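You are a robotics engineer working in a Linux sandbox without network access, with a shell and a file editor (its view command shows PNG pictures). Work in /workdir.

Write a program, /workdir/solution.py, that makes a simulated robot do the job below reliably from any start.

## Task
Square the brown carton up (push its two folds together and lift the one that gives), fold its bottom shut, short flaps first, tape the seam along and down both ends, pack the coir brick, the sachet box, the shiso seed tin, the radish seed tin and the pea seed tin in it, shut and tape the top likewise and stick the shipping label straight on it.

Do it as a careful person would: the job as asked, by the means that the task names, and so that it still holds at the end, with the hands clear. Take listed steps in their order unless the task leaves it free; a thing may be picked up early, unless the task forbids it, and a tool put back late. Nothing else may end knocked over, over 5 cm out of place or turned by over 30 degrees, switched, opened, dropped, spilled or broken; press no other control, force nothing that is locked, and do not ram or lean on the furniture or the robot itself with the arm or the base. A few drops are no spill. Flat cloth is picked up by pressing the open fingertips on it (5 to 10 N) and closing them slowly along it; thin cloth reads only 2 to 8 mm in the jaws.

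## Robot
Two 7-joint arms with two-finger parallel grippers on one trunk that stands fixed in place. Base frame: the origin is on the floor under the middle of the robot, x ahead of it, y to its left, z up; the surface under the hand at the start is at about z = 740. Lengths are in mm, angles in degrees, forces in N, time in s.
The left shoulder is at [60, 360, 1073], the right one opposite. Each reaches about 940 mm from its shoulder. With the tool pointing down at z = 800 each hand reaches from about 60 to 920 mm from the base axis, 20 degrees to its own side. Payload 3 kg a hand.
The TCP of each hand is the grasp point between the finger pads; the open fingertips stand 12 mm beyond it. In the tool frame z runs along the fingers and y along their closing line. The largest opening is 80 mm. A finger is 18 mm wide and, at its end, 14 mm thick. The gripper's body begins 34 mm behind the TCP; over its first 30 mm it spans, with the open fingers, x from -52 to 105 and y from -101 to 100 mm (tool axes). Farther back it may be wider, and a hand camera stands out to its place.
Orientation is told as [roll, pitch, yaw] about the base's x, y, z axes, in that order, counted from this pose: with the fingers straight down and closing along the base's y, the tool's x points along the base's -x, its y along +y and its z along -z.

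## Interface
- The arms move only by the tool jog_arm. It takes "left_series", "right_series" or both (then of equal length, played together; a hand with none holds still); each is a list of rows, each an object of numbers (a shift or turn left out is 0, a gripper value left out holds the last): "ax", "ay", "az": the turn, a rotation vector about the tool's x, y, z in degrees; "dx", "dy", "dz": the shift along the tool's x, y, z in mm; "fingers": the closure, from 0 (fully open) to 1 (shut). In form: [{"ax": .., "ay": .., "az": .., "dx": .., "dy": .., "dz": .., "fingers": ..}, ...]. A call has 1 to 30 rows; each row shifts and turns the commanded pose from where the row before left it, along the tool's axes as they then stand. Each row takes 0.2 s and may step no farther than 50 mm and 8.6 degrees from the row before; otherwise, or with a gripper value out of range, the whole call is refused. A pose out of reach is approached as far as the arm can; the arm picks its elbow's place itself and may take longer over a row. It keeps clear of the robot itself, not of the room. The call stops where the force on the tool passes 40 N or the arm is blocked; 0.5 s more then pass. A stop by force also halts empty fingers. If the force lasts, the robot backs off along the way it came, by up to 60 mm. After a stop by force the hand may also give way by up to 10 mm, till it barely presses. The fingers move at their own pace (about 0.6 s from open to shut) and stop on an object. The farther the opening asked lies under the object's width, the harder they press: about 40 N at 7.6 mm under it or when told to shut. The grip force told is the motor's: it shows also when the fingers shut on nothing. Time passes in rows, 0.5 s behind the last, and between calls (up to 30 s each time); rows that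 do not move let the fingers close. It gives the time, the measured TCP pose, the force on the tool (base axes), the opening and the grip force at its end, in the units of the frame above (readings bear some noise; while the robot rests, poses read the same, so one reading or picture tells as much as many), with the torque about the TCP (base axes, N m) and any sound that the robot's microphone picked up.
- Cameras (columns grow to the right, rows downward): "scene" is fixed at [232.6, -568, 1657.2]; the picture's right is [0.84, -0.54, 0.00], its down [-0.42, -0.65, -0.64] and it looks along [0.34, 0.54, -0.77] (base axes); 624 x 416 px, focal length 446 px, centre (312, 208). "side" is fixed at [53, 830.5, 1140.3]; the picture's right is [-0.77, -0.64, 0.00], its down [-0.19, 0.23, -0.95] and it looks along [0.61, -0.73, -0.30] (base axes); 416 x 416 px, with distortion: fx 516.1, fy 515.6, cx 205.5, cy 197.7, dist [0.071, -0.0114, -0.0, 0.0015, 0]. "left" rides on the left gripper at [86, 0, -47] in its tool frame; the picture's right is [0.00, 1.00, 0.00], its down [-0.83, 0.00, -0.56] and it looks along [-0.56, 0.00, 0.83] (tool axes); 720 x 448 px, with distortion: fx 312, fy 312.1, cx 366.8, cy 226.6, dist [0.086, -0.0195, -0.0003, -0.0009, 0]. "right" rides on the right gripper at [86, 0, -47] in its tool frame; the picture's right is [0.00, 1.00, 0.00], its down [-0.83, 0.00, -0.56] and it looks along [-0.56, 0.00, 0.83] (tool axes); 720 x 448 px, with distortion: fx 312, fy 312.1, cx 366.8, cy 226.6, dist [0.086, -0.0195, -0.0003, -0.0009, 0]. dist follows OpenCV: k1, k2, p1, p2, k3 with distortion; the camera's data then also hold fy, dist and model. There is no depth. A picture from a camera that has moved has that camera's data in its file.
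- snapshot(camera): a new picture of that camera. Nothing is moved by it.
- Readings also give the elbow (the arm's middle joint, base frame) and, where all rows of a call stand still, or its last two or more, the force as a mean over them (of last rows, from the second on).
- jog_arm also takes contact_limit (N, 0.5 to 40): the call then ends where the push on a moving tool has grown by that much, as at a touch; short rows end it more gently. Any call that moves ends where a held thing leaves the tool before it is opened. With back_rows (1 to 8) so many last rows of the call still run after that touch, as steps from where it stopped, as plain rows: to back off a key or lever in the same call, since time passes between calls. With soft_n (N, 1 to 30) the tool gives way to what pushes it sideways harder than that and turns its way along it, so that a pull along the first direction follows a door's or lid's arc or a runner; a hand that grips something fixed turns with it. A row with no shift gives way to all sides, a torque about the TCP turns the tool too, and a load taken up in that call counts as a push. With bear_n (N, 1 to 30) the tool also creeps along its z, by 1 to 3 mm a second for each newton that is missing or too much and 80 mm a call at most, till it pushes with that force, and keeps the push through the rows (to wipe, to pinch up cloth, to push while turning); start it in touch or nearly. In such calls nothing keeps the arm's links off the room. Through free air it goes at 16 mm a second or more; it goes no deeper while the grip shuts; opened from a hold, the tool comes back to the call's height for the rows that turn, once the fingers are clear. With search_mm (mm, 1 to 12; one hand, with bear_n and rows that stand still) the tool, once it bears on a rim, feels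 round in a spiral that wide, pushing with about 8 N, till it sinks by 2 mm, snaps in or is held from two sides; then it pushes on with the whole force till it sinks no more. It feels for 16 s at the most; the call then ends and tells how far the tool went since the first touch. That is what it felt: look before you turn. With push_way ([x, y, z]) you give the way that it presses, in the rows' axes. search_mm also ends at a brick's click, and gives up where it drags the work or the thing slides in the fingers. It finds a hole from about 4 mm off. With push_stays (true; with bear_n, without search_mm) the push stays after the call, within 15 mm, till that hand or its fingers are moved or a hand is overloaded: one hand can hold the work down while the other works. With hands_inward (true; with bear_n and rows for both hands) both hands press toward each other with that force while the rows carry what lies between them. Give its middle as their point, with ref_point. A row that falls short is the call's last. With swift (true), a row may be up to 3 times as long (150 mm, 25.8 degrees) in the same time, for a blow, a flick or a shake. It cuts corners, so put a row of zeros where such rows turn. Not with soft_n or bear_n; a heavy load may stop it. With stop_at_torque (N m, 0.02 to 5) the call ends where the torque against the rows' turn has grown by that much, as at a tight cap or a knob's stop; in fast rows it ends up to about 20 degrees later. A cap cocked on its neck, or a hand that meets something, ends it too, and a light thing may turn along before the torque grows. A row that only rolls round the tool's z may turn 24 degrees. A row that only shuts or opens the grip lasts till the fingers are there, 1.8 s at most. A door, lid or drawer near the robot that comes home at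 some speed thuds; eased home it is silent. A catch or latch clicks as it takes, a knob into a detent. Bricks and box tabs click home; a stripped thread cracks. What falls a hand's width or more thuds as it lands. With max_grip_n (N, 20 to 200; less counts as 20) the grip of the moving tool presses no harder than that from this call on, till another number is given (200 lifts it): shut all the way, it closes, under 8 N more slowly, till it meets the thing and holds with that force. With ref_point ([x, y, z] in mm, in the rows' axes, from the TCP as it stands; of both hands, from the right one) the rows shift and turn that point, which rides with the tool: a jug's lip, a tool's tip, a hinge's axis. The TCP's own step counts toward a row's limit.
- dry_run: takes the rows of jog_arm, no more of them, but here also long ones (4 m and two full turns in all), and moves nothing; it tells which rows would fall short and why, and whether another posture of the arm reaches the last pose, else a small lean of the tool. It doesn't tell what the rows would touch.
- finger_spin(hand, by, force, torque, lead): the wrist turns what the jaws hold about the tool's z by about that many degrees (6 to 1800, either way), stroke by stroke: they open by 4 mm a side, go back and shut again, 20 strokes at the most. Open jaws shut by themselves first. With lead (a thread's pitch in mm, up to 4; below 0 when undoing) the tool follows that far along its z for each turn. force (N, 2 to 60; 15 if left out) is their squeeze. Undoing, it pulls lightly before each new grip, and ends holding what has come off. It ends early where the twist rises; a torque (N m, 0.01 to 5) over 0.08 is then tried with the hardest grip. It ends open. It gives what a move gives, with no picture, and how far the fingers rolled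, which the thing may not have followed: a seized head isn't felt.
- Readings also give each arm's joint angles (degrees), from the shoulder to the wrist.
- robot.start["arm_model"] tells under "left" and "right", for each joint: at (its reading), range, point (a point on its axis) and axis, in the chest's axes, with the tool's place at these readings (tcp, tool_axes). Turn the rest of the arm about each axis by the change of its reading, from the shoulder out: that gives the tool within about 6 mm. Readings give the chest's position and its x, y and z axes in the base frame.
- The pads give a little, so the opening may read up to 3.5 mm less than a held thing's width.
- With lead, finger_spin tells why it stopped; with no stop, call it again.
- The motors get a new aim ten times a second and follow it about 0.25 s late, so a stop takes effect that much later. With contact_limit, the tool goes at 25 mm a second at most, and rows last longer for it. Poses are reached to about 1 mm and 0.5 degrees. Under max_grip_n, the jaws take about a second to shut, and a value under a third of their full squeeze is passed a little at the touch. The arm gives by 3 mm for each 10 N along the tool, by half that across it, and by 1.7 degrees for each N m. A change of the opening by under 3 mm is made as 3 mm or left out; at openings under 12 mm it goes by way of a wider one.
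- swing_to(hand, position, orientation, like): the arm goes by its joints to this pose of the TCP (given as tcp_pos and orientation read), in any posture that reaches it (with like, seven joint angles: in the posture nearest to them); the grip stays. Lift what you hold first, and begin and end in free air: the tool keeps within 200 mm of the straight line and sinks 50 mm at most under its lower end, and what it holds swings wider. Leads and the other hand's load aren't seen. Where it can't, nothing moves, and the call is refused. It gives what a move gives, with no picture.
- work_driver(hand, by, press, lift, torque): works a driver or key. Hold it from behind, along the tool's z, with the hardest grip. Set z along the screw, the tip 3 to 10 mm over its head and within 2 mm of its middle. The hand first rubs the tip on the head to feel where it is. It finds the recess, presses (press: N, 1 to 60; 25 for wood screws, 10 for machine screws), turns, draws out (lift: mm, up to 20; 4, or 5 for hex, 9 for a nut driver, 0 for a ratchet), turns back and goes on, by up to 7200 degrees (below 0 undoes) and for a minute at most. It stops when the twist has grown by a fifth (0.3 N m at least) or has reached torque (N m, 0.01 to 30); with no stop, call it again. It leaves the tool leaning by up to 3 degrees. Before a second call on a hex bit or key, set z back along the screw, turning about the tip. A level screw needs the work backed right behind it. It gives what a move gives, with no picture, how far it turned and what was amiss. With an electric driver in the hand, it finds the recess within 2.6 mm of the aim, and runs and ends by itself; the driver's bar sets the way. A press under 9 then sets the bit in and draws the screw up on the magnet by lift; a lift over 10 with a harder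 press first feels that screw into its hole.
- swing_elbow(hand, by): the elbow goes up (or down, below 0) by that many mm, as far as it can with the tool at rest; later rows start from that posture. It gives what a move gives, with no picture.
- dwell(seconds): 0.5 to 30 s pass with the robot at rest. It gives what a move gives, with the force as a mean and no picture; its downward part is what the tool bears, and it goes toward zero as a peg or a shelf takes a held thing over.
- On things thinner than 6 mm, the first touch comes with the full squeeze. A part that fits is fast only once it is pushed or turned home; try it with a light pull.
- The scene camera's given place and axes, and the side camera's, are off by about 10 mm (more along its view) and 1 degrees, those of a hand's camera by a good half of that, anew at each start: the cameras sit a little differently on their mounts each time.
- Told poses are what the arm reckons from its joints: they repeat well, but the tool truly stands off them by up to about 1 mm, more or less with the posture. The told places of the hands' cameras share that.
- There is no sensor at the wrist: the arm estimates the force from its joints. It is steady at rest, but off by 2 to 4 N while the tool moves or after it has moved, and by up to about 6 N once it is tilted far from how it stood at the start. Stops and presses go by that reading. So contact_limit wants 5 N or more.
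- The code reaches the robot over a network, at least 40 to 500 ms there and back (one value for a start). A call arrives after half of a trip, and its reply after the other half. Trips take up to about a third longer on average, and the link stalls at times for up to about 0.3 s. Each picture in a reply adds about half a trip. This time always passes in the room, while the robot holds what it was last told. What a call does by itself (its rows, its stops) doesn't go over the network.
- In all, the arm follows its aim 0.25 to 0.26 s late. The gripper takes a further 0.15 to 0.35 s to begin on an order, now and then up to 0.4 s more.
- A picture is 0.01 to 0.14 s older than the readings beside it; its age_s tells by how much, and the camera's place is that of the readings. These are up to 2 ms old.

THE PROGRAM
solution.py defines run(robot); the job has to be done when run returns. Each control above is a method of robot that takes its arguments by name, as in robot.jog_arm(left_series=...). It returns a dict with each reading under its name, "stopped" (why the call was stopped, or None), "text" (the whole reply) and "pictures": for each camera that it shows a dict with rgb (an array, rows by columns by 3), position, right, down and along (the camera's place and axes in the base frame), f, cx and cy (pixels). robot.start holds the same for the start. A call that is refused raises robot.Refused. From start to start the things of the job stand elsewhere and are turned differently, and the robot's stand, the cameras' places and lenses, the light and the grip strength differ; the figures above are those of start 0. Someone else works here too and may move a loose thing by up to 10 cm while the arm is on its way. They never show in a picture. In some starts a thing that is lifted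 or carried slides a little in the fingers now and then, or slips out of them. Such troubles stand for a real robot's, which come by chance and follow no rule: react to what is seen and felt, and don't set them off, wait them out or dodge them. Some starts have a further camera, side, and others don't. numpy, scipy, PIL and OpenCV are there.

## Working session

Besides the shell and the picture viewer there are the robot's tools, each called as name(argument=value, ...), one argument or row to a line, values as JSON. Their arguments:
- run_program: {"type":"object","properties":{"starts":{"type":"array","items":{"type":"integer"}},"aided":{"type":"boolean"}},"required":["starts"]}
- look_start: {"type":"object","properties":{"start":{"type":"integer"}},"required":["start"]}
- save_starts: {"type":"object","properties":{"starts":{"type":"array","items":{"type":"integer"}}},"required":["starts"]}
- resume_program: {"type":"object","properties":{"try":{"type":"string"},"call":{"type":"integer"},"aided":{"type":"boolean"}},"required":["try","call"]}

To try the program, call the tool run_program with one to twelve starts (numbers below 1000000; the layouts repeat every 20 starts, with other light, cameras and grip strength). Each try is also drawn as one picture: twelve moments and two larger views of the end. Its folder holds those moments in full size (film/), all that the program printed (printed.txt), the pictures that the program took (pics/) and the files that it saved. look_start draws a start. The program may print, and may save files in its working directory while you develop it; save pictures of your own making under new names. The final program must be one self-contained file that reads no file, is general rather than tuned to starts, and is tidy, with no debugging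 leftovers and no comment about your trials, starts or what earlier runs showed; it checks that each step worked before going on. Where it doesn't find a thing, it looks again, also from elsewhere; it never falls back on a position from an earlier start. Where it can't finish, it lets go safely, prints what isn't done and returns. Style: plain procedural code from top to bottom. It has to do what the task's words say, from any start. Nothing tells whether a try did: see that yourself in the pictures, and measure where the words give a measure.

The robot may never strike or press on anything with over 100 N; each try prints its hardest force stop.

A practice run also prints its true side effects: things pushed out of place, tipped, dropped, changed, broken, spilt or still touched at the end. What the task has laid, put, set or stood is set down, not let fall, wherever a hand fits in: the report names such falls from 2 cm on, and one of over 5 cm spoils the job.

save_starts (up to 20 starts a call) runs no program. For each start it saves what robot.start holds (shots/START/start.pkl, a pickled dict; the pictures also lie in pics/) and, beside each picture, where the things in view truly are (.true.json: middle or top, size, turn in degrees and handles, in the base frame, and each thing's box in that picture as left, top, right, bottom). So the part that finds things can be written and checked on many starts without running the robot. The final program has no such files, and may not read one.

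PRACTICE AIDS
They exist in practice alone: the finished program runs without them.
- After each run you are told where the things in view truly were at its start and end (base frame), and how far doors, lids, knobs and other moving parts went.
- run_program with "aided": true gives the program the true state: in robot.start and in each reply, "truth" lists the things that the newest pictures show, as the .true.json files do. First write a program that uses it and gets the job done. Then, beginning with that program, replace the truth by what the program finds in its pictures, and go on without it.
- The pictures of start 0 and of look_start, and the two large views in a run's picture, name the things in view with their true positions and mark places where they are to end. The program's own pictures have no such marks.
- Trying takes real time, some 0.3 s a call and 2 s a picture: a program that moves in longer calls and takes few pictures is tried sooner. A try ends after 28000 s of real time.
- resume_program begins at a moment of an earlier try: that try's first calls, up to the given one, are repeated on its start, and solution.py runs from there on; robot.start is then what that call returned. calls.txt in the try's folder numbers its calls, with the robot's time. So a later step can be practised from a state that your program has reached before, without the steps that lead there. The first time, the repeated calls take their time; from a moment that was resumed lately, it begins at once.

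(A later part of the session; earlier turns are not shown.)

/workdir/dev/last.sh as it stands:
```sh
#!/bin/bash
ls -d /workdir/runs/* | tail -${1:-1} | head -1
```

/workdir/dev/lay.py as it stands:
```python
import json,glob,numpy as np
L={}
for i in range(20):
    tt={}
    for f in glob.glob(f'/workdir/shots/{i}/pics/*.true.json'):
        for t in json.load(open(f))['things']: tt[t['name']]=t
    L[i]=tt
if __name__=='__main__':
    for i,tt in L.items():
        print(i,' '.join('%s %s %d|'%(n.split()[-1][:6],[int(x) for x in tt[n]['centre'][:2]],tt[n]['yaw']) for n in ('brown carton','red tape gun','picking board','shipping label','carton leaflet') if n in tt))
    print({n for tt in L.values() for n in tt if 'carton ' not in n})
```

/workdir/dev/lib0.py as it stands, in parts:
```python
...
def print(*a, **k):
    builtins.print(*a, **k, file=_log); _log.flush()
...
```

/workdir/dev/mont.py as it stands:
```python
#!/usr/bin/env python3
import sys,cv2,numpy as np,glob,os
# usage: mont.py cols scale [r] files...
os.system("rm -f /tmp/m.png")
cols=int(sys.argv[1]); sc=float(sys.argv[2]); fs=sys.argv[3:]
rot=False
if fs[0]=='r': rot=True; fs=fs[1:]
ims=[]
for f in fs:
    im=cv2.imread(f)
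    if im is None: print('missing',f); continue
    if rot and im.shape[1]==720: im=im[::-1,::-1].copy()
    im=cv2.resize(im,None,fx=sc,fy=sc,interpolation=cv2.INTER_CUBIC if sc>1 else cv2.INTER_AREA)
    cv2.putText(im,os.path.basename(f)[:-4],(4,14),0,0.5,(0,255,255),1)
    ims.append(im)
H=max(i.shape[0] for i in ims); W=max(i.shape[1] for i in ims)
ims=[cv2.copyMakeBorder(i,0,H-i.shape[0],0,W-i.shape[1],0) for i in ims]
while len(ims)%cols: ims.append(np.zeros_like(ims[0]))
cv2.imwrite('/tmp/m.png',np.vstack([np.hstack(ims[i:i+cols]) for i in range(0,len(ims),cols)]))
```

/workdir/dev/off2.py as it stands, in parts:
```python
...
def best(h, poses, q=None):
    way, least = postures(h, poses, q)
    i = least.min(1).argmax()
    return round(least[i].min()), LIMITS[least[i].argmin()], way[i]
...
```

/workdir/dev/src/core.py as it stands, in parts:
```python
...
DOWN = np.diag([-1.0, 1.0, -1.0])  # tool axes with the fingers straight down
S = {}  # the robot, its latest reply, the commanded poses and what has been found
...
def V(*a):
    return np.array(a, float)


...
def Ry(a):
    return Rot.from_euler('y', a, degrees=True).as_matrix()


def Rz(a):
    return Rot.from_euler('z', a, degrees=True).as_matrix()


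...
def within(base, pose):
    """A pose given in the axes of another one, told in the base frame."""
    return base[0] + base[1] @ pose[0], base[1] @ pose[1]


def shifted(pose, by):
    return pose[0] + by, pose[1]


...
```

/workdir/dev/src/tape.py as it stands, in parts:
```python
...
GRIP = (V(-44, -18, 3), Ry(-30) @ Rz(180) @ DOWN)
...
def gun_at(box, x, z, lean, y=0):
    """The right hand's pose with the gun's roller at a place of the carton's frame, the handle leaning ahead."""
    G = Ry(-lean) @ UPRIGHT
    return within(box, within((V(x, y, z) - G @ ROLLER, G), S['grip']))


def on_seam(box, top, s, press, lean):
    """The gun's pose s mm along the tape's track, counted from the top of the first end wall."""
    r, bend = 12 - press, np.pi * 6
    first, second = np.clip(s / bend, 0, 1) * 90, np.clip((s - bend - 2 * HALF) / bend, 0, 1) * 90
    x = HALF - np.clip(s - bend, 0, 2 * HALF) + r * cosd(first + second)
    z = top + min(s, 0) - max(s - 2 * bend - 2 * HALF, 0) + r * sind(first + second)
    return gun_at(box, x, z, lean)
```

```bash
cd /workdir; d=$(dev/last.sh); echo $d; cat $d/log.txt
```

```text
/workdir/runs/065_start16
 qL [-100.  -14.  137.  124.   18.   38.  -25.] qR [ 55. -28. -50. 134.  51.  31. -66.]
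start #1 roller [ 150.4 -126.4 1039.5] F [-2.4  0.3 -1.1] Ty -0.12 w 21.9 gun [ 5.6 -1.2  1.2] FL [ 1.5  0.1 -0.6] [614, 13] 130 
[526.1  -3.  974.3]
down #5 roller [  5.4  -0.7 932.4] F [0.3 0.3 6.5] Ty 0.70 w 22.4 gun [ 5.5 -1.9  0.7] FL [ 0.9  0.6 -0.3] [614, 13] 130 ['rip']
s 160 #7 roller [-29.9  -1.3 931.8] F [0.9 0.  5.8] Ty 0.74 w 22.7 gun [ 5.2 -2.6  1.4] FL [ 0.7  0.4 -0.1] [614, 13] 130 ['rip']
s 205 #9 roller [-76.1  -0.8 932.2] F [-0.1  1.   7.1] Ty 0.61 w 22.7 gun [ 5.4 -2.8  0.6] FL [0.7 0.5 0.1] [614, 13] 130 ['rip']
up #10 roller [-72.5  -0.3 961.4] F [-1.2  0.4 -2.8] Ty 0.14 w 21.9 gun [ 5.5 -0.6  0.5] FL [0.7 0.3 0.3] [614, 13] 130 
 qL [-123.   25.  124.  142.  -18.   47.  -36.] qR [  92.  -10.  -49.  125.  118.   -2. -114.]
   #11 t=501 ['heard: snap']
up #11 roller [ -18.    -1.3 1060.6] F [-1.8  0.7 -2.4] Ty 0.17 w 21.9 gun [ 5.  -0.8  1.2] FL [0.1 0.6 1.2] [614, 13] 130 ['snap']
ready right direct -19/q6
   best 31/co
   plan 11 2 24
   refused [ 129.  -53.  -46.  113.   77.   -9. -114.] [ 443.   43. 1486.] it found no way there; nothing moved
   refused [134. -67. -23. 120.  35.  16. -88.] [ 167.  -71. 1670.] it found no way there; nothing moved
   refused [138. -81.  -0. 126.  -7.  40. -62.] [ -15. -275. 1638.] it found no way there; nothing moved
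ready right direct -19/q6
   best 31/co
   plan 11 2 20
   swung [ 123.  -36.  -55.  104.   95.  -29. -105.] -> [ 119.  -33.  -54.  103.  100.  -26. -107.] [ 553.  -24. 1402.] t=506
   swung [121. -33. -41. 101.  70. -25. -71.] -> [114. -30. -38. 103.  68. -22. -65.] [ 450.   24. 1569.] t=508
   swung [118. -29. -26.  99.  46. -22. -37.] -> [115. -29. -25. 101.  40. -21. -29.] [ 279.   52. 1700.] t=510
   swung [116. -26. -12.  97.  21. -18.  -2.] -> [116. -26. -12.  97.  23. -18.  -4.] [  70.   48. 1772.] t=511
   swung [119. -26. -27. 108. -19.   7.  16.] -> [117. -26. -26. 108. -16.   6.  14.] [ 105.  176. 1592.] t=513
   swung [122. -26. -43. 118. -61.  32.  36.] -> [116. -24. -39. 119. -58.  28.  34.] [ 256.  199. 1350.] t=516
   swung [ 124.  -26.  -58.  129. -103.   56.   55.] -> [ 119.  -22.  -54.  129. -102.   52.   57.] [ 432.  106. 1202.] t=518
B qL [-123.   25.  124.  142.  -18.   47.  -36.] qR [ 119.  -22.  -54.  129. -101.   52.   56.]
over #19 roller [ -80.6   -0.2 1048.9] F [-2.9  1.  -2.5] Ty 0.36 w 21.9 gun [ 3.5 -0.8 21. ] FL [0.5 1.3 1.2] [614, 13] 130 
ready left direct 22/q3
   #20 t=523 ['left hand out of reach, approached as far as the arm can: row 7 (row 7: the arm would meet the other arm; short by 28.0 mm and 0.0 degrees)', 'the left forearm leant on something, up to 27 N']
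TROUBLE the left hand fell short of its aim
 qL [-52.  69. 100. 119. -70.  79.  19.] qR [ 118.  -23.  -54.  129. -101.   53.   57.]
 #20 t=523 c=[614.0, 13.0, 866.0] yaw 130.0 tilt 90 [89.6] baB=90 frB=90 riB=91 | FL[2.9 1.8 0.1] FR[  3.9 -21.9  -2.1]
left [ 569.1   98.9 1032.9] [-0.5, -10.2, -49.6]
right [ 438.5   97.3 1202. ] [-62.5, -39.1, 88.2]
```

```bash
cd /workdir/dev; cat k12.py; python3 lay.py; cat > k14.py <<'EOF'
exec(open('off2.py').read())
from multiprocessing import Pool
S['grip'] = GRIP
S['load']['right'] = [GRIP[1].T @ (at - GRIP[0]) for at in (V(36, 10, 0), V(115, -35, 0))]
def job(a):
    (Lx, gy), psi = a; s = 'Lx %4d gy %4d psi %3d: ' % (Lx, gy, psi)
    S['shelf'] = Lx + 45
    gun = (V(Lx - 50, gy, 769), Rz(10)); pick = within(gun, GRIP)
    for top in (919, 847):
        box = (V(np.clip(560, Lx - 70, Lx + 15), gy + 245, 0), Rz(psi))
        A = [gun_at(box, 170, top + 10, -48), gun_at(box, 130, top - 55, -48), on_seam(box, top, 0, 0, -48), on_seam(box, top, 25, 0, -20), on_seam(box, top, 145, 0, -20)]
        up = shifted(pick, V(0, 0, 250))
        s += ' A %3d%s' % best('right', A)[:2] + ' all %3d%s |' % best('right', [pick, up] + A)[:2]
    return s + ' pick %3d%s' % best('right', [pick, up])[:2]
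with Pool(2) as p:
    for s in p.map(job, [(g, psi) for g in ((480, -200), (480, -380), (590, -200), (590, -380), (700, -200), (700, -380)) for psi in (-30, -45, -60, -75, -90)]): print(s)
EOF
OMP_NUM_THREADS=1 python3 k14.py
```

```text
exec(open('off2.py').read())
for Lx in (470, 520, 600, 700):
    S['shelf'] = Lx + 45; s = 'Lx %d ' % Lx
    for gy in (-390, -300, -230, -160):
        gun = (V(Lx - 50, gy, 769), Rz(11)); r = []
        for gx, L in ((-44, 30), (-44, 15), (-105, 30), (-125, 0)):
            p = within(gun, (V(gx, -18, 3), Ry(-L) @ Rz(180) @ DOWN))
            r.append('%3d%s' % best('right', [shifted(p, V(0, 0, 200)), p])[:2])
        s += ' '.join(r) + ' | '
    print(s)
0 carton [589, 55] -93| board [626, 369] 32| label [639, -457] -101|
1 carton [456, 78] -90| board [534, 398] -81| label [512, -456] -99|
2 carton [405, 29] -69| gun [500, -290] 13| board [527, 363] -156| label [523, -452] -92| leafle [829, -190] -86|
3 carton [587, 50] -88| label [662, -518] -82|
4 carton [483, 106] -70| label [533, -408] -92|
5 carton [425, 116] -59| gun [498, -236] 11| board [502, 422] 74| label [483, -409] -90|
6 carton [610, 135] -86| board [641, 431] 7| label [649, -406] -95|
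7 carton [410, 105] -90| board [465, 443] 73| label [472, -400] -90|
8 carton [560, 5] -90| board [557, 309] -90| label [622, -500] -90|
9 carton [460, -45] -90| label [522, -550] -90|
10 carton [648, 204] -78| gun [620, -154] 10| label [700, -362] -85|
11 carton [582, 53] -95| gun [607, -323] 13| board [645, 305] 95| label [660, -506] -94|
12 carton [537, -24] -80| board [635, 309] -39| label [622, -550] -90|
13 carton [401, 47] -98| board [471, 361] 31| label [488, -461] -94| leafle [784, -227] -96|
14 carton [580, 84] -65| board [625, 401] 29| label [672, -456] -99|
15 carton [503, 77] -94| board [616, 399] -171| label [621, -471] -79|
16 carton [560, 105] -90| board [595, 406] 41| label [622, -400] -90|
17 gun [490, -287] 9| board [466, 354] -170| label [550, -454] -94| leafle [831, -221] -86|
18 carton [545, 11] -68| gun [601, -327] 9| label [621, -508] -85|
19 carton [481, 61] -89| board [574, 374] 41| label [572, -450] -90|
{'pea seed tin', 'radish seed tin', 'sachet box', 'brown carton', 'shiso seed tin', 'picking board', 'coir brick', 'shipping label', 'red tape gun'}
Lx  480 gy -200 psi -30:  A  46q1 all   3q4 | A  47q4 all   3q4 | pick   6q6
Lx  480 gy -200 psi -45:  A  45q4 all   6q6 | A  39q5 all   6q6 | pick   6q6
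Lx  480 gy -200 psi -60:  A  38q5 all   1ms | A  25q5 all   0q2 | pick   6q6
Lx  480 gy -200 psi -75:  A  24q4 all  -7q5 | A  14q5 all  -9ms | pick   6q6
Lx  480 gy -200 psi -90:  A   2q5 all  -8ms | A  -6q5 all -21q5 | pick   6q6
Lx  480 gy -380 psi -30:  A  37q4 all  -1q4 | A  35q4 all  -1q4 | pick   4q6
Lx  480 gy -380 psi -45:  A  29q4 all   4q6 | A  31q4 all   4q6 | pick   4q6
Lx  480 gy -380 psi -60:  A  29q4 all   4q6 | A  29q4 all   4q6 | pick   4q6
Lx  480 gy -380 psi -75:  A  24q4 all   4q6 | A  20q5 all   4q6 | pick   4q6
Lx  480 gy -380 psi -90:  A  11q4 all   4q6 | A   9q4 all  -1q4 | pick   4q6
Lx  590 gy -200 psi -30:  A  48q2 all  21q4 | A  42q2 all  15q5 | pick  21q4
Lx  590 gy -200 psi -45:  A  52jp all -16q2 | A  47q5 all -17q7 | pick  21q4
Lx  590 gy -200 psi -60:  A  39q5 all  -8q5 | A  28q5 all -13q5 | pick  21q4
Lx  590 gy -200 psi -75:  A  27q5 all  -9q5 | A  16q5 all -16q7 | pick  21q4
Lx  590 gy -200 psi -90:  A   6q5 all -13q5 | A  -4q5 all -19q7 | pick  21q4
Lx  590 gy -380 psi -30:  A  46q2 all  19q4 | A  40q2 all  18q4 | pick  19q4
Lx  590 gy -380 psi -45:  A  41q4 all  12q7 | A  40q4 all  12q7 | pick  19q4
Lx  590 gy -380 psi -60:  A  39q4 all  12q7 | A  39q5 all  12q7 | pick  19q4
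Lx  590 gy -380 psi -75:  A  34q4 all  12q7 | A  27q5 all  12q7 | pick  19q4
Lx  590 gy -380 psi -90:  A  22q4 all  11q7 | A  18q4 all   9q5 | pick  19q4
Lx  700 gy -200 psi -30:  A -99jp all -99jp | A -99jp all -99jp | pick  38tb
Lx  700 gy -200 psi -45:  A  53jp all   0q6 | A  47q2 all   0q6 | pick  38tb
Lx  700 gy -200 psi -60:  A  47q5 all   0q6 | A  34q5 all  -3q5 | pick  38tb
Lx  700 gy -200 psi -75:  A  29q5 all  -3q5 | A  20q5 all  -3q5 | pick  38tb
Lx  700 gy -200 psi -90:  A   9q5 all -12q5 | A   0q5 all -15q5 | pick  38tb
Lx  700 gy -380 psi -30:  A -99jp all -99jp | A -99jp all -99jp | pick  37q4
Lx  700 gy -380 psi -45:  A  51q2 all   9q7 | A  45q2 all   9q7 | pick  37q4
Lx  700 gy -380 psi -60:  A  49q4 all   9q7 | A  49q4 all   9q2 | pick  37q4
Lx  700 gy -380 psi -75:  A  42q5 all   9q7 | A  30q5 all   8q7 | pick  37q4
Lx  700 gy -380 psi -90:  A  34q4 all   8q7 | A  19q5 all   7q5 | pick  37q4
```

```bash
cd /workdir/dev; cat > k15.py <<'EOF'
exec(open('off2.py').read())
from multiprocessing import Pool
def job(a):
    (Lx, gy), lean, gh = a; s = 'Lx %4d gy %4d lean %3d gh %3d: ' % (Lx, gy, lean, gh)
    G = S['grip'] = (GRIP[0], Ry(-lean) @ Rz(180) @ DOWN)
    S['load']['right'] = [G[1].T @ (at - G[0]) for at in (V(36, 10, 0), V(115, -35, 0))]
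    S['shelf'] = Lx + 45
    gun = (V(Lx - 50, gy, 769), Rz(gh)); pick = within(gun, G)
    for top in (919, 847):
        box = (V(np.clip(560, Lx - 70, Lx + 15), gy + 245, 0), Rz(-50))
        A = [gun_at(box, 170, top + 10, -48), gun_at(box, 130, top - 55, -48), on_seam(box, top, 0, 0, -48), on_seam(box, top, 25, 0, -20), on_seam(box, top, 145, 0, -20)]
        up = shifted(pick, V(0, 0, 100))
        via = (V(box[0][0] + 50, gy - 60, 1030), Rz(-90) @ G[1])
        s += ' A %3d%s' % best('right', A)[:2] + ' all %3d%s |' % best('right', [pick, up, via] + A)[:2]
    return s + ' pick %3d%s' % best('right', [pick, up])[:2]
with Pool(2) as p:
    for s in p.map(job, [(g, lean, gh) for g in ((480, -200), (480, -380), (590, -200), (590, -380), (700, -200), (700, -380)) for lean in (10, 20, 30) for gh in (10, -15)]): print(s)
EOF
OMP_NUM_THREADS=1 python3 k15.py
```

```text
Lx  480 gy -200 lean  10 gh  10:  A   8q5 all   3q5 | A   0q5 all  -1q5 | pick  12q4
Lx  480 gy -200 lean  10 gh -15:  A   8q5 all   3q5 | A   0q5 all   0q5 | pick  13q4
Lx  480 gy -200 lean  20 gh  10:  A  26q5 all  10q4 | A  15q5 all  10q4 | pick  21q4
Lx  480 gy -200 lean  20 gh -15:  A  26q5 all  10q4 | A  15q5 all  10q4 | pick  13q6
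Lx  480 gy -200 lean  30 gh  10:  A  44q4 all  11q4 | A  33q5 all  11q4 | pick  14q4
Lx  480 gy -200 lean  30 gh -15:  A  44q4 all  10q4 | A  33q5 all  10q4 | pick  19q4
Lx  480 gy -380 lean  10 gh  10:  A  27q4 all   7q4 | A  26q4 all   6q4 | pick  10q6
Lx  480 gy -380 lean  10 gh -15:  A  27q4 all   5q4 | A  26q4 all   5q4 | pick  11q6
Lx  480 gy -380 lean  20 gh  10:  A  33q4 all   6q4 | A  31q5 all   6q4 | pick  17q4
Lx  480 gy -380 lean  20 gh -15:  A  33q4 all   5q4 | A  31q5 all   5q4 | pick  14q4
Lx  480 gy -380 lean  30 gh  10:  A  28q4 all  11q4 | A  33q4 all  11q4 | pick  14q4
Lx  480 gy -380 lean  30 gh -15:  A  28q4 all   6q4 | A  33q4 all   6q4 | pick   9q4
Lx  590 gy -200 lean  10 gh  10:  A  12q5 all   9q5 | A   6q5 all   6q5 | pick  30q4
Lx  590 gy -200 lean  10 gh -15:  A  12q5 all  11q7 | A   6q5 all   6q5 | pick  31q4
Lx  590 gy -200 lean  20 gh  10:  A  30q5 all  22q5 | A  20q5 all  15q5 | pick  26q4
Lx  590 gy -200 lean  20 gh -15:  A  30q5 all  23sh | A  20q5 all  20q5 | pick  27q4
Lx  590 gy -200 lean  30 gh  10:  A  50jp all  21q5 | A  39q5 all  21q5 | pick  29q4
Lx  590 gy -200 lean  30 gh -15:  A  50jp all  24sh | A  39q5 all  26q4 | pick  26q4
Lx  590 gy -380 lean  10 gh  10:  A  36q5 all  23q4 | A  32q5 all  23q4 | pick  27q4
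Lx  590 gy -380 lean  10 gh -15:  A  36q5 all  20q4 | A  32q5 all  20q4 | pick  25q4
Lx  590 gy -380 lean  20 gh  10:  A  42q4 all  21q4 | A  40q4 all  21q4 | pick  24q4
Lx  590 gy -380 lean  20 gh -15:  A  42q4 all  21q4 | A  40q4 all  21q4 | pick  22q4
Lx  590 gy -380 lean  30 gh  10:  A  39q4 all  24sh | A  41q4 all  26q4 | pick  27q5
Lx  590 gy -380 lean  30 gh -15:  A  39q4 all  24sh | A  41q4 all  21q6 | pick  26q5
Lx  700 gy -200 lean  10 gh  10:  A  17q5 all  17q5 | A  12q5 all  12q5 | pick  47tb
Lx  700 gy -200 lean  10 gh -15:  A  17q5 all  17q5 | A  12q5 all  12q5 | pick  47tb
Lx  700 gy -200 lean  20 gh  10:  A  37q5 all  24sh | A  27q5 all  27q6 | pick  44tb
Lx  700 gy -200 lean  20 gh -15:  A  37q5 all  24sh | A  27q5 all  27q5 | pick  44tb
Lx  700 gy -200 lean  30 gh  10:  A  51jp all  24sh | A  50q5 all  30q6 | pick  38tb
Lx  700 gy -200 lean  30 gh -15:  A  51jp all  24sh | A  50q5 all  33sh | pick  38tb
Lx  700 gy -380 lean  10 gh  10:  A  41q5 all  27sh | A  37q5 all  31sh | pick  45q2
Lx  700 gy -380 lean  10 gh -15:  A  41q5 all  27sh | A  37q5 all  31sh | pick  44q4
Lx  700 gy -380 lean  20 gh  10:  A  50q4 all  24sh | A  48q2 all  30q6 | pick  42q4
Lx  700 gy -380 lean  20 gh -15:  A  50q4 all  24sh | A  48q2 all  31sh | pick  41q4
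Lx  700 gy -380 lean  30 gh  10:  A  51q4 all  24sh | A  50q2 all  29q6 | pick  38tb
Lx  700 gy -380 lean  30 gh -15:  A  51q4 all  24sh | A  50q2 all  33sh | pick  38tb
```

```bash
cd /workdir; ls runs/020_start16; cat runs/020_start16/printed.txt | cut -c1-220 | head -60; cat dev/lib0.py | head -120
```

```text
calls.txt
film
film.png
log.txt
pics
printed.txt
r0.pkl
r0.png
side135.pkl
side135.png
side2.pkl
side2.png
side90.pkl
side90.png
solution.py
import numpy as np, cv2, pickle, json
from scipy.spatial.transform import Rotation as Rot
np.set_printoptions(precision=1, suppress=True, linewidth=200)
R0 = np.diag([-1., 1., -1.])
HANDS = ('left', 'right')
S = {}

class Stopped(Exception): pass
def rot(axis, deg):
    a = np.array(axis, float)
    return Rot.from_rotvec(a / np.linalg.norm(a) * np.radians(deg)).as_matrix()
def Rx(d): return rot([1, 0, 0], d)
def Ry(d): return rot([0, 1, 0], d)
def Rz(d): return rot([0, 0, 1], d)
def V(*a): return np.array(a, float)
def unit(v): return np.array(v, float) / np.linalg.norm(v)
def ori2R(o): return Rot.from_euler('xyz', o, degrees=True).as_matrix() @ R0
def R2ori(R): return Rot.from_matrix(R @ R0).as_euler('xyz', degrees=True)
def frame(z, y=None, x=None):
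    z = unit(z)
    if y is not None:
        y = unit(np.array(y, float) - z * np.dot(y, z)); x = np.cross(y, z)
    else:
        x = unit(np.array(x, float) - z * np.dot(x, z)); y = np.cross(z, x)
    return np.column_stack([x, y, z])

def init(robot):
    S['robot'] = robot; S['r'] = robot.start; S['n'] = 0; S['truth'] = {}
    note(robot.start); sync()
def sync(*hs):
    for h in hs or HANDS: S['cmd', h] = (pos(h), ori(h))
def cmd(h): return S['cmd', h]
def note(r):
    if 'left_tcp_pos' in r: S['r'] = r
    for t in r.get('truth', []) or []:
        S['truth'][t['name']] = t
    return r
def pos(h): return np.array(S['r'][h + '_tcp_pos'], float)
def ori(h): return ori2R(S['r'][h + '_orientation'])
def force(h): return np.array(S['r'][h + '_force'], float)
def width(h): return S['r'][h + '_gripper_width']
def report(tag=''):
    r = S['r']
    print('[%s] t=%.1f stop=%s' % (tag, r['clock'], r['stopped']))
    for h in HANDS:
        print('   ', h[0], pos(h), np.array(r[h + '_orientation']), 'F', force(h), 'T', r[h + '_torque'], 'w', width(h), 'g', r[h + '_grasp_force'], 'q', np.round(r[h + '_joint angles']))
    extra = [l for l in r['text'].split('\n') if not l.startswith(('left_', 'right_', 'clock', 'chest'))]
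    if extra: print('    ', extra)

def steps_for(a, b, mm, deg):
    ang = np.degrees(np.linalg.norm(Rot.from_matrix(a[1].T @ b[1]).as_rotvec()))
    return max(1, int(np.ceil(max(np.linalg.norm(b[0] - a[0]) / mm, ang / deg))))
def between(a, b, t):
    return (a[0] + (b[0] - a[0]) * t, a[1] @ Rot.from_rotvec(Rot.from_matrix(a[1].T @ b[1]).as_rotvec() * t).as_matrix())
def row(a, b):
    d = a[1].T @ (b[0] - a[0]); w = np.degrees(Rot.from_matrix(a[1].T @ b[1]).as_rotvec())
    return dict(dx=float(d[0]), dy=float(d[1]), dz=float(d[2]), ax=float(w[0]), ay=float(w[1]), az=float(w[2]))

def move(left=None, right=None, mm=40, deg=8, lf=None, rf=None, **kw):
    """left/right: a pose (p, R) or a list of them (equal length for both hands)."""
    ways = {h: ([w] if isinstance(w, tuple) else w) for h, w in (('left', left), ('right', right)) if w is not None}
    cur = {h: cmd(h) for h in ways}
    rows = {h: [] for h in ways}
    for i in range(len(next(iter(ways.values())))):
        nxt = {h: (np.array(ways[h][i][0], float) if ways[h][i][0] is not None else cur[h][0], ways[h][i][1] if ways[h][i][1] is not None else cur[h][1]) for h in ways}
        n = max(steps_for(cur[h], nxt[h], mm, deg) for h in ways)
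        for h in ways:
            for k in range(n):
                rows[h].append(row(between(cur[h], nxt[h], k / n), between(cur[h], nxt[h], (k + 1) / n)))
        cur = nxt
    for h, f in (('left', lf), ('right', rf)):
        if f is not None and h in rows: rows[h][0]['fingers'] = f
    n = len(next(iter(rows.values())))
    for i in range(0, n, 30):
        r = note(S['robot'].jog_arm(**{h + '_series': rows[h][i:i + 30] for h in rows}, **kw))
        if r['stopped']: break
    if r['stopped']:
        sync()
        if 'contact_limit' not in kw and not S.get('go_on'): raise Stopped(r['stopped'])
    else:
        for h in ways: S['cmd', h] = cur[h]
    return r
def shift(left=None, right=None, **kw):
    return move(**{h: (cmd(h)[0] + d, None) for h, d in (('left', left), ('right', right)) if d is not None}, **kw)
def go(h, p=None, R=None, f=None, **kw):
    return move(**{h: (p, R), h[0] + 'f': f}, **kw)
def grip(left=None, right=None, **kw):
    a = {h + '_series': [dict(fingers=f)] for h, f in (('left', left), ('right', right)) if f is not None}
    return note(S['robot'].jog_arm(**a, **kw))
def snap(cam, name=None):
    r = note(S['robot'].snapshot(camera=cam))
    p = r['pictures'][cam]
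    if cam in HANDS: p['tool'] = (pos(cam), ori(cam)); p['hand'] = cam; p['width'] = width(cam)
    p['truth'] = r.get('truth')
    if name:
        cv2.imwrite(name + '.png', p['rgb'][:, :, ::-1])
        pickle.dump(p, open(name + '.pkl', 'wb'))
    return p
def cam_pose(cam_pos, target, up=None, x=None):
    """tool pose which puts the hand camera at cam_pos looking at target; 'x' is the rough way of the tool's x."""
    along = unit(np.array(target, float) - cam_pos)
    down = -np.array(x, float); down = unit(down - along * down.dot(along))
    right = np.cross(down, along)
    C = np.column_stack([right, down, along])
    Ct = np.column_stack([[0, 1, 0], unit([-0.827, 0, -0.562]), unit([-0.562, 0, 0.827])])
    R = C @ Ct.T
    return (np.array(cam_pos, float) - R @ V(86, 0, -47), R)

def truth(tag='', cam=None, name=None):
    if cam: snap(cam, name)
    out = []
    for t in S['r'].get('truth', []):
        n = t['name']
        if 'now' in t: out.append('%s=%.0f' % (n.replace('brown carton ', ''), t['now']))
        elif n in ('brown carton', 'red tape gun', 'shipping label') or 'tape' in n: out.append('%s %s yaw %s tilt %s' % (n, t.get('centre'), t.get('yaw'), t.get('tilt')))
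    print('  TRUTH', tag, '; '.join(out))
def brief(tag='', hands=HANDS):
    r = S['r']
    print('[%s] t=%.1f %s' % (tag, r['clock'], r['stopped'] or ''), ' | '.join('%s %s %s F%s T%s w%.1f g%.0f' % (h[0], pos(h), np.array(r[h + '_orientation']), force(h), np.round(np.array(r[h + '_torque']), 2).tolist(), width(h), r[h + '_grasp_force']) for h in hands))
    extra = [l for l in r['text'].split('\n') if not l.startswith(('left_', 'right_', 'clock', 'chest', 'left joints', 'right joints'))]
```

```bash
cd /workdir; tail -32 runs/020_start16/solution.py | cut -c1-200; cat runs/020_start16/log.txt | cut -c1-260; python3 dev/mont.py 4 0.8 runs/020_start16/side90.png runs/020_start16/side135.png runs/020_start16/side2.png runs/020_start16/r0.png
```

```text
    W = lambda x, y, z: o + C @ V(x, y, z)
def folds(phi, psi, by, bz, tl, tr_, sq):
    e = 3 * sind((phi + psi) / 2) - 1
    A = W(0, by + 220 * cosd(phi) + e - sq, bz + 220 * sind(phi))
    D = W(0, by - 150 * cosd(psi) - e + sq, bz + 150 * sind(psi))
    return place(C @ Rx(tl) @ Rz(-90) @ R0, V(-9, 0, 5), A), place(C @ Rx(tr_) @ Rz(90) @ R0, V(-9, 0, 5), D)
def opening(th):
    phi = np.interp(th, [2, 12, 25, 45, 135], [2, 11, 20, 30, 85]); psi = th - phi + np.interp(th, [2, 12], [0, 0])
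    by = -110 + np.interp(th, [20, 60], [0, 125])
    bz = np.interp(th, [2, 12, 25], [8, 8, 16])
    sq = np.interp(th, [0, 6, 12, 20, 30, 45], [11, 11, 7, 4, 3, 2])
    return folds(phi, psi, by, bz, min(np.interp(th, [20, 70], [0, 12]), 44 - psi), max(-3, phi - 44), sq)
def both(poses, **kw):
    return move(left=[p[0] for p in poses], right=[p[1] for p in poses], **kw)
def run(robot):
    init(robot); frames()
    both([folds(0.5, 0.5, -110, 150, 0, -3, -8)], lf=0.4, rf=0.4)
    both([folds(0.5, 0.5, -110, 8, 0, -3, -8)], mm=25)
    snap('scene')
    both([folds(0.5, 0.5, -110, 8, 0, -3, 11)], mm=3); tr('pushed')
    last = 2
    for th in (6, 12, 20, 30, 45, 60, 75, 90, 105, 120, 135):
        a = np.linspace(last, th, 4)[1:]; last = th
        both([opening(t) for t in a], mm=8); tr('th %d' % th)
        if th in (90, 135): snap('side', 'side%d' % th); snap('scene')
    report()
    for phi, psi, bz in ((84, 40, 14), (82, 30, 12), (80, 20, 9), (78, 10, 6)):
        both([folds(phi, psi, 15, bz, min(15, 44 - psi), phi - 45, 0)], mm=6); tr('back %d' % (phi + psi))
    snap('side', 'side2'); snap('scene')
    shift(left=C @ V(0, 30, 10), mm=5); tr('left away')
    shift(left=C @ V(0, 60, 60), right=C @ V(0, -10, 10)); shift(right=C @ V(0, -100, 150)); tr('free')
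    move(right=cam_pose(W(-280, -260, 200), W(0, -60, 100), x=[0, 0, 1])); snap('right', 'r0'); tr(); parts()
pushed t=8 c=[561.0, 105.0, 742.0] yaw -90.0 tilt 0 [('back', 178.0)]  | FL[ 1.4 26.1  2.2] FR[ -0.6 -26.4   4.9] 
th 6 t=10 c=[560.0, 104.0, 751.0] yaw -90.0 tilt 5 [('back', 173.8)]  | FL[ 0.5 26.   0.2] FR[ -0.5 -25.9   1.6] 
th 12 t=11 c=[560.0, 103.0, 762.0] yaw -90.0 tilt 11 [('back', 167.9)]  | FL[ 1.8 16.7  1.4] FR[ -0.3 -17.9  -2. ] 
th 20 t=13 c=[560.0, 100.0, 775.0] yaw -90.0 tilt 17 [('back', 156.3)]  | FL[0.7 8.8 0.3] FR[ 0.9 -9.2 -2.3] 
th 30 t=15 c=[560.0, 128.0, 788.0] yaw -90.0 tilt 24 [('back', 145.7)]  | FL[1.4 2.2 0.4] FR[-0.1 -5.5 -0.8] 
th 45 t=18 c=[560.0, 169.0, 803.0] yaw -90.0 tilt 30 [('back', 133.2)]  | FL[0.2 1.5 0.9] FR[-0.5 -4.2 -0.5] 
th 60 t=21 c=[560.0, 206.0, 817.0] yaw -90.0 tilt 40 [('back', 117.3)]  | FL[0.9 1.8 1.3] FR[ 0.  -2.5 -1.8] 
th 75 t=23 c=[559.0, 194.0, 830.0] yaw -90.0 tilt 49 [('back', 102.6)]  | FL[ 0.9  1.8 -0.4] FR[ 0.1 -1.9 -0.7] 
th 90 t=25 c=[559.0, 180.0, 841.0] yaw -91.0 tilt 58 [('back', 87.5)]  | FL[0.5 2.3 1.2] FR[ 0.2 -2.  -0.8] 
th 105 t=28 c=[559.0, 164.0, 849.0] yaw -91.0 tilt 67 [('back', 72.3)]  | FL[ 1.   2.5 -0.3] FR[-1.1 -1.4 -0.9] 
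th 120 t=30 c=[560.0, 147.0, 855.0] yaw -90.0 tilt 76 [('back', 56.9)]  | FL[0.9 1.9 1.6] FR[ 0.  -1.9 -0.7] 
th 135 t=32 c=[561.0, 132.0, 862.0] yaw -91.0 tilt 85 [('back', 45.0)]  | FL[0.3 9.2 8.6] FR[-0.2 -7.8 -5.8] 
[] t=32.3 stop=None
    l [561.2 151.  982.9] [  0.   -6.2 -89.9] F [0.3 9.2 8.6] T [0.03, 0.2, -0.03] w 48.1 g 0.6 q [  9.   4.  12. 128.   7.  46. -73.]
    r [560.9   9.3 865.6] [  0.  -40.8  89.9] F [-0.2 -7.8 -5.8] T [-0.11, -0.04, 0.01] w 47.8 g 0.1 q [ -14.   38.   50.  123.   37.   15. -101.]
     ["left joints allow a turn about the tool's z of: [130.0, -190.0]", "right joints allow a turn about the tool's z of: [240.0, -180.0]"]
back 124 t=35 c=[560.0, 135.0, 855.0] yaw -94.0 tilt 85 [('back', 54.5)]  | FL[ 0.  -0.2  0.9] FR[-0.8 -0.5  1.8] 
back 112 t=37 c=[559.0, 156.0, 853.0] yaw 89.0 tilt 90 [('back', 89.7)]  | FL[ 0.9 -0.2  3.9] FR[-0.8  0.1  2.8] 
back 100 t=39 c=[559.0, 159.0, 853.0] yaw -90.0 tilt 89 [('back', 91.4)]  | FL[-0.5 -0.4 12.3] FR[ 0.6 -0.4  1.8] 
back 88 t=41 c=[559.0, 163.0, 853.0] yaw -91.0 tilt 87 [('back', 93.2)]  | FL[-2.9 -0.5 20.2] FR[-0.9  0.7  1.3] 
left away t=44 c=[559.0, 175.0, 852.0] yaw -90.0 tilt 80 [('back', 99.6)]  | FL[1.4 0.2 1.3] FR[-0.9  0.7  1.3] 
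free t=48 c=[559.0, 175.0, 852.0] yaw -90.0 tilt 80 [('back', 99.6)]  | FL[ 1.7 -0.9 -0.2] FR[0.7 0.  0.5] 
 t=55 c=[559.0, 175.0, 852.0] yaw -90.0 tilt 80 [('back', 99.6)]  | FL[ 1.1 -0.6  0.5] FR[-1.1  1.5  1.6] 
     {'centre': [559.0, 175.0, 852.0], 'size': [220.0, 101.0, 4.0], 'yaw': -90.0, 'tilt': 80}
    inside {'top': [514.0, 99.0, 864.0], 'size': [208.0, 138.0], 'yaw': -90.0}
    left wall {'centre': [559.0, 116.0, 962.0], 'axis': [-1.0, 0.0, 0.0], 'pivot': [559.0, 41.0, 961.0], 'now': 80.4}
    back bottom flap {'centre': [470.0, 21.0, 852.0], 'axis': [0.0, -0.17, -0.99], 'pivot': [508.0, 21.0, 852.0], 'now': 0.0}
    left top flap {'centre': [644.0, 116.0, 962.0], 'axis': [0.0, 1.0, 0.0], 'pivot': [606.0, 116.0, 962.0], 'now': 0.0}
    left bottom flap {'centre': [474.0, 116.0, 962.0], 'axis': [0.0, -1.0, 0.0], 'pivot': [512.0, 116.0, 962.0], 'now': 0.0}
    front top flap {'centre': [648.0, 175.0, 852.0], 'axis': [0.0, -0.17, -0.99], 'pivot': [610.0, 175.0, 852.0], 'now': 0.0}
    front bottom flap {'centre': [470.0, 175.0, 852.0], 'axis': [0.0, 0.17, 0.99], 'pivot': [508.0, 175.0, 852.0], 'now': 0.1}
    back wall {'centre': [559.0, 21.0, 852.0], 'axis': [-1.0, 0.0, 0.0], 'pivot': [559.0, 5.0, 744.0], 'now': 99.6}
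    right bottom flap {'centre': [474.0, 80.0, 742.0], 'axis': [0.0, 1.0, 0.0], 'pivot': [512.0, 80.0, 742.0], 'now': 0.1}
```

View /tmp/m.png

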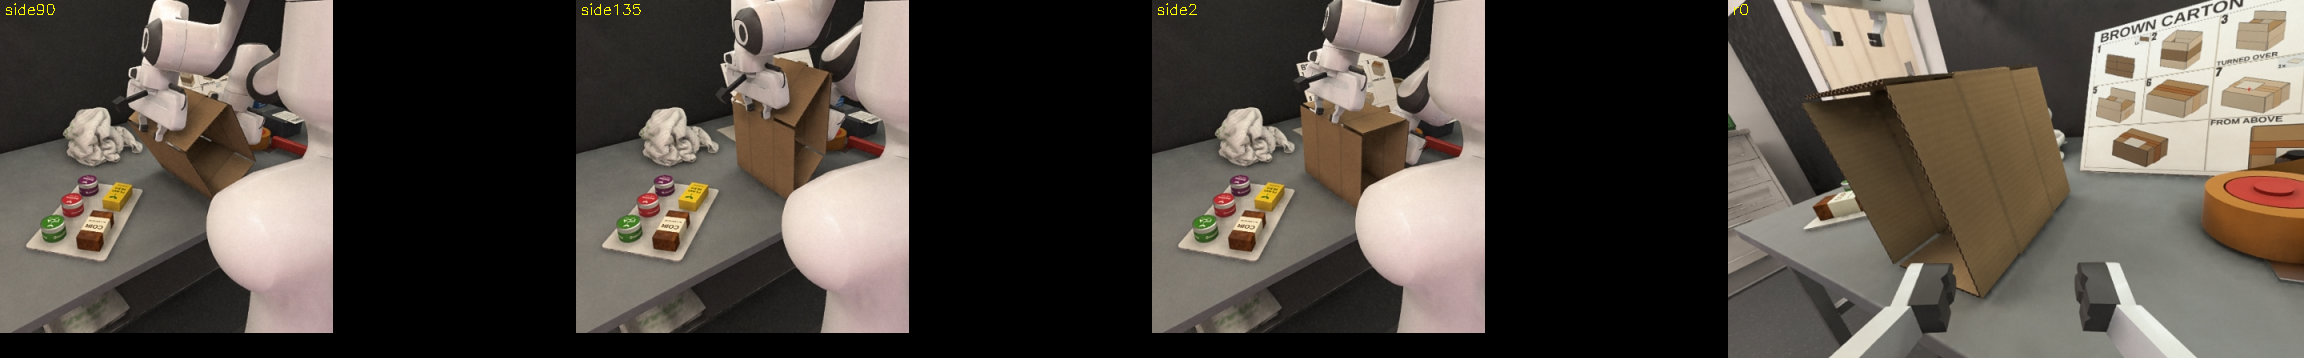

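```bash
cd /workdir; for i in 022 023 024 025 026 027 028; do echo == $i; cat runs/${i}_*/log.txt | grep -v '^    ' | grep -v '^\[' | sed 's/c=\[[^]]*\] //; s/yaw [-0-9.]* tilt [0-9]* //' | cut -c1-150 | head -26; done; cat dev/e18.py dev/e21.py
```

```text
== 022
start t=76 [90.2]  | FL[ 0.1 -0.9 -0.2] FR[0.  1.3 1.6]  
in t=89 [90.2]  | FL[ 1.  -1.   1.1] FR[-0.2  0.1  0.4]  
out 15 t=93 [91.0] baB=-13 frB=-13 | FL[ 0.2 -6.3  2.3] FR[0.1 5.5 1.2]  
out 30 t=96 [91.0] baB=-28 frB=-28 | FL[ 1.1 -6.8  3.7] FR[-0.3  6.2  2.7]  
out 45 t=99 [91.0] baB=-43 frB=-44 | FL[ 0.7 -5.9  6.2] FR[-1.3  4.3  3.3]  
out 60 t=102 [91.0] baB=-59 frB=-59 | FL[ 0.5 -3.3  6.7] FR[-1.3  2.1  6.1]  
out 75 t=104 [90.9] baB=-74 frB=-75 | FL[ 2.5 -1.8  5.9] FR[-0.8  0.5  6.4]  
out 90 t=107 [90.9] baB=-90 frB=-90 | FL[0.1 0.4 7.5] FR[ 0.1 -0.8  4.4]  
back t=111 [91.2] baB=-50 frB=-50 | FL[ 0.7 -0.4  1.1] FR[-0.1 -1.1 -1.3]  
 t=111 [91.2] baB=-50 frB=-50 | FL[ 0.7 -0.4  1.1] FR[-0.1 -1.1 -1.3]  
later t=111 [91.2] baB=-50 frB=-50 | FL[ 0.7 -0.4  1.1] FR[-0.1 -1.1 -1.3]  
free t=125 [91.2] baB=-50 frB=-50 | FL[ 1.3  0.3 -0.8] FR[ 0.4  0.3 -0.3]  
== 023
start t=125 [91.2] baB=-50 frB=-50 | FL[ 1.3  0.3 -0.8] FR[ 0.4  0.3 -0.3]  
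in t=132 [91.2] baB=-50 frB=-50 | FL[ 0.6 -1.3  2.1] FR[ 0.7 -0.1  0.8]  
in 15 t=137 [91.4] baB=-49 frB=-50 leB=14 riB=15 | FL[ 4.7 -1.   2. ] FR[-2.9  0.9  1.5]  
in 30 t=140 [91.4] baB=-49 frB=-50 leB=30 riB=30 | FL[ 3.3 -0.5  3.3] FR[-3.3  0.   2.6]  
in 60 t=143 [91.3] baB=-49 frB=-50 leB=60 riB=59 | FL[ 0.7 -0.9  6.9] FR[0.  1.1 5. ]  
in 90 t=146 [91.3] baB=-49 frB=-50 leB=88 riB=87 | FL[-2.2 -0.4  6.2] FR[3.  1.1 5.9]  
in 105 t=149 [91.3] baB=-49 frB=-50 leB=104 riB=103 | FL[-1.1 -0.2  6.1] FR[2.  0.4 5.2]  
in 120 t=152 [91.3] baB=-49 frB=-50 leB=119 riB=117 | FL[ 0.5 -1.1  6.4] FR[-0.3  0.4  5.6]  
in 135 t=155 [91.4] baB=-54 leB=134 riB=132 riT=1 | FL[-3.5  1.2  5.9] FR[ 4.4 -1.6  4.7]  
back t=157 [91.9] baB=-49 frB=-50 leB=77 riB=76 | FL[ 1.7  0.2 -0.3] FR[ 0.1  0.4 -0.6]  
 t=157 [92.0] baB=-49 frB=-50 leB=76 riB=76 | FL[ 1.7  0.2 -0.3] FR[ 0.1  0.4 -0.6]  
free t=159 [92.0] baB=-49 frB=-50 leB=76 riB=75 | FL[0.4 0.5 0.1] FR[-0.2  0.8 -0.9]  
== 024
start t=159 [88.0] baB=-49 frB=-50 leB=76 riB=75 | FL[0.4 0.5 0.1] FR[-0.2  0.8 -0.9]  
in t=167 [88.0] baB=-49 frB=-50 leB=76 riB=75 | FL[ 1.6 -0.9  0.9] FR[ 0.4  0.3 -0.3]  
in -25 t=172 [87.7] baB=-27 frB=-23 frT=1 leB=76 riB=75 | FL[0.4 2.2 0.1] FR[-0.1 -1.3 -0.9]  
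in 0 t=175 [88.3] baB=4 frB=4 frT=1 leB=76 riB=75 | FL[0.9 2.1 0.5] FR[ 0.9 -2.2 -0.3]  
in 15 t=179 [89.9] baB=12 frB=12 leB=76 riB=76 | FL[ 0.  30.7  6.5] FR[  0.8 -31.5   6.4]  
in 30 t=182 [89.9] baB=11 frB=11 leB=76 riB=76 | FL[0.3 6.  1.3] FR[-0.5 -5.1  1.2]  ['stops so far: 1, the hardest at 51 N']
in 45 t=185 [89.9] baB=11 frB=11 frT=1 leB=76 riB=76 | FL[0.  5.1 0.2] FR[ 0.4 -5.1  2.3]  ['stops so far: 2, the hardest at 51 N']
in 60 t=188 [89.9] baB=11 frB=11 leB=76 riB=76 | FL[0.6 5.8 1.7] FR[-0.4 -6.7  2.7]  ['stops so far: 3, the hardest at 51 N']
in 75 t=191 [89.9] baB=11 frB=11 leB=76 riB=76 | FL[0.6 6.4 1.4] FR[ 0.5 -6.6  2.3]  ['stops so far: 4, the hardest at 51 N']
in 90 t=194 [89.9] baB=11 frB=11 leB=76 riB=76 | FL[0.6 7.4 1.4] FR[ 0.4 -6.8  3. ]  ['stops so far: 5, the hardest at 52 N']
 t=194 [89.9] baB=11 frB=11 leB=76 riB=76 | FL[0.6 7.4 1.4] FR[ 0.4 -6.8  3. ]  ['stops so far: 5, the hardest at 52 N']
back t=197 [89.9] baB=11 baT=2 frB=11 leB=76 riB=75 | FL[0.7 6.5 1.3] FR[ 0.7 -6.1  2.3] stopped in row 4 (left hand): the force on the tool passed it
 t=197 [89.9] baB=11 baT=2 frB=11 leB=76 riB=75 | FL[0.7 6.5 1.3] FR[ 0.7 -6.1  2.3] stopped in row 4 (left hand): the force on the tool passed its li
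free t=200 [89.5] baB=-2 baT=2 frB=-2 leB=76 riB=75 | FL[ 0.2 -0.7 -1.1] FR[-0.4  0.5  0.6]  ['stops so far: 6, the hardest at 57 N']
== 025
start t=159 [88.0] baB=-49 frB=-50 leB=76 riB=75 riT=1 | FL[0.4 0.5 0.1] FR[-0.2  0.8 -0.9]  
130 t=166 [88.3] baB=-49 frB=-50 leB=131 riB=125 riT=1 | FL[-2.5 -0.1  4.5] FR[4.  0.6 1. ]  
130 held t=166 [88.3] baB=-49 frB=-50 leB=131 riB=125 riT=1 | FL[-2.5 -0.1  4.5] FR[4.  0.6 1. ]  
back t=190 [88.1] baB=-49 frB=-50 leB=78 riB=75 riT=1 | FL[ 0.7 -1.1  0.1] FR[ 0.7  0.3 -0.2]  
later t=190 [88.1] baB=-49 frB=-50 leB=78 riB=75 riT=1 | FL[ 0.7 -1.1  0.1] FR[ 0.7  0.3 -0.2]  
130 t=215 [88.5] baB=-49 frB=-50 leB=131 riB=124 riT=1 | FL[-2.   0.2  4.3] FR[ 3.7 -0.9  3.2]  
STOPPED stopped in row 2 (left hand): the arm was blocked (hand on something outside); the commanded pose is now the measured one
== 026
start t=159 [88.0] baB=-49 frB=-50 leB=76 riB=75 riT=1 | FL[0.4 0.5 0.1] FR[-0.2  0.8 -0.9]  
DRY every row is in reach
STOPPED stopped in row 9 (left hand): the arm was blocked (hand on something outside); the commanded pose is now the measured one
== 027
start t=159 [88.0] baB=-49 frB=-50 leB=76 riB=75 riT=1 | FL[0.4 0.5 0.1] FR[-0.2  0.8 -0.9]  
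140 t=166 [87.9] baB=-55 frB=-50 leB=137 riB=138 riT=1 | FL[-3.  -0.5  5.3] FR[3.3 0.8 3.3]  
back t=170 [87.7] baB=-49 frB=-50 leB=80 riB=80 riT=1 | FL[ 0.5 -1.7 -0.1] FR[ 0.6 -0.3  0.1]  
150 t=174 [87.5] baB=-57 frB=-51 leB=146 riB=147 riT=1 | FL[-3.9  0.1  6. ] FR[ 3.7 -0.2  5.5]  
back t=178 [87.5] baB=-49 frB=-50 leB=85 riB=85 riT=1 | FL[ 0.2  0.2 -0.8] FR[0.2 0.8 0. ]  
160 t=182 [87.5] baB=-59 frB=-58 leB=155 riB=158 riT=1 | FL[-5.1 -0.2  8.4] FR[4.1 0.4 5.3]  
back t=186 [87.4] baB=-49 frB=-50 leB=95 riB=96 riT=1 | FL[ 1.1 -0.4 -0.4] FR[-0.7  0.7  0.9]  
free t=189 [87.4] baB=-49 frB=-50 leB=95 riB=96 riT=1 | FL[ 1.1 -0.9  0.8] FR[-1.4  0.6 -0.3]  
== 028
start t=189 [87.4] baB=-49 frB=-50 leB=95 riB=96 riT=1 | FL[ 1.1 -0.9  0.8] FR[-1.4  0.6 -0.3]  
in t=198 [87.4] baB=-49 frB=-50 leB=95 riB=96 | FL[1.5 0.5 1. ] FR[-1.2  0.1  0.1]  
in -25 t=202 [87.4] baB=-26 frB=-24 leB=94 riB=94 | FL[1.4 1.6 0.7] FR[ 0.2 -0.8 -0.2]  
in 0 t=206 [87.4] baB=3 frB=4 leB=92 riB=92 | FL[ 1.2  2.8 -0.3] FR[-0.5 -1.4 -0.4]  
in 15 t=209 [87.4] baB=23 frB=23 leB=92 riB=92 | FL[1.4 2.3 1.6] FR[ 0.  -2.4  1.6]  
in 30 t=212 [87.6] baB=30 frB=30 leB=91 riB=92 | FL[2.9 3.4 1.7] FR[ 0.  -3.2  0.9]  
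in 45 t=215 [87.4] baB=44 frB=45 leB=91 riB=92 | FL[2.6 0.8 4.5] FR[ 0.4 -0.8  5.7]  
in 60 t=218 [87.4] baB=59 frB=59 leB=91 riB=92 | FL[ 1.9 -0.7  4.1] FR[ 0.2 -1.1  6.4]  
in 75 t=220 [87.4] baB=70 frB=71 leB=91 riB=92 | FL[ 1.6 -3.3  8. ] FR[0.7 3.  9.5]  
in 90 t=223 [87.4] baB=83 frB=85 leB=91 riB=92 | FL[ 1.8 -4.9  8.2] FR[ 0.7  5.5 10.3]  
 t=223 [87.4] baB=84 frB=85 leB=91 riB=92 | FL[ 1.8 -4.9  8.2] FR[ 0.7  5.5 10.3]  
back t=227 [87.4] baB=43 frB=44 leB=90 riB=92 | FL[ 1.  -0.1  0.6] FR[0.7 0.3 1. ]  
 t=227 [87.4] baB=43 frB=44 leB=90 riB=92 | FL[ 1.  -0.1  0.6] FR[0.7 0.3 1. ]  
free t=229 [87.4] baB=43 frB=44 leB=90 riB=92 | FL[ 1.3 -0.4 -0.4] FR[-0.5  1.   0.5]  
def run(robot):
    init(robot); snap('scene'); fl('start')
    o = V(556, 91, 0)
    RL = Ry(12) @ Rz(-179.9) @ R0; RR = Ry(-12) @ R0
    def short(a, r, up=0):
        return [on_flap(o + V(112, 0, 913 + up), V(-1, 0, 0), a, r, RL), on_flap(o + V(-112, 0, 913 + up), V(1, 0, 0), a, r, RR)]
    both([short(-10, 60, 70)]); report('above')
    both([short(-10, 60)], mm=10); snap('side', 's0'); snap('left'); fl('in'); brief()
    last = -10
    rad = lambda a: np.interp(a, [30, 90], [60, 45])
    for a in (15, 30, 60, 90, 105, 120, 135):
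        both([short(t, rad(t)) for t in np.linspace(last, a, 4)[1:]], mm=6); wait(2); last = a; fl('in %d' % a)
    snap('side', 's1'); report()
    both([short(t, 45) for t in np.linspace(135, 75, 5)[1:]], mm=10); fl('back'); snap('left', 'l1'); fl()
    shift(left=V(0, 0, 100), right=V(0, 0, 100)); snap('side', 's3'); snap('left', 'l2'); fl('free')
def run(robot):
    init(robot); snap('scene'); fl('start')
    o = V(554, 90, 0)
    G = Rz(10); g = V(605, -250, 769)
    h = g + G @ GRIP_P
    RL = Ry(-20) @ R0
    move(right=(h + V(0, 0, 200), G @ Rz(90) @ R0), left=place(RL, V(0, 0, 12), o + V(-75, 0, 1000)), rf=0.4, lf=0.2)
    go('right', h + V(0, 0, 120), G @ GRIP_R)
    go('right', h + V(0, 0, 20), mm=20)
    go('right', h, mm=5, contact_limit=6)
    grip(right=1); wait(2); snap('right', 'g0'); gun_rel()
    go('right', h + V(0, 0, 30), mm=10)
    go('right', h + V(-60, 0, 250), mm=25); gun_rel()
    move(right=gun_pose(o + V(150, -250, 960), 0), mm=30, deg=6); wait(3); report('upright'); snap('right'); gun_rel()
    snap('left')
    move(left=place(RL, V(9, 0, 12), o + V(-75, 0, 965)), mm=10); fl('touch')
    for z in (940, 925, 919, 916, 913):
        move(left=place(RL, V(9, 0, 12), o + V(-75, 0, z)), mm=4); wait(2); fl('z %d' % z); brief('', ['left'])
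    move(right=[gun_pose(o + V(150, 0, 960), 0), gun_pose(o + V(140, 0, 865), 0)], mm=20); wait(2); report('at wall'); snap('side', 's0'); snap('right', 'r0'); snap('scene', 'c0')
```

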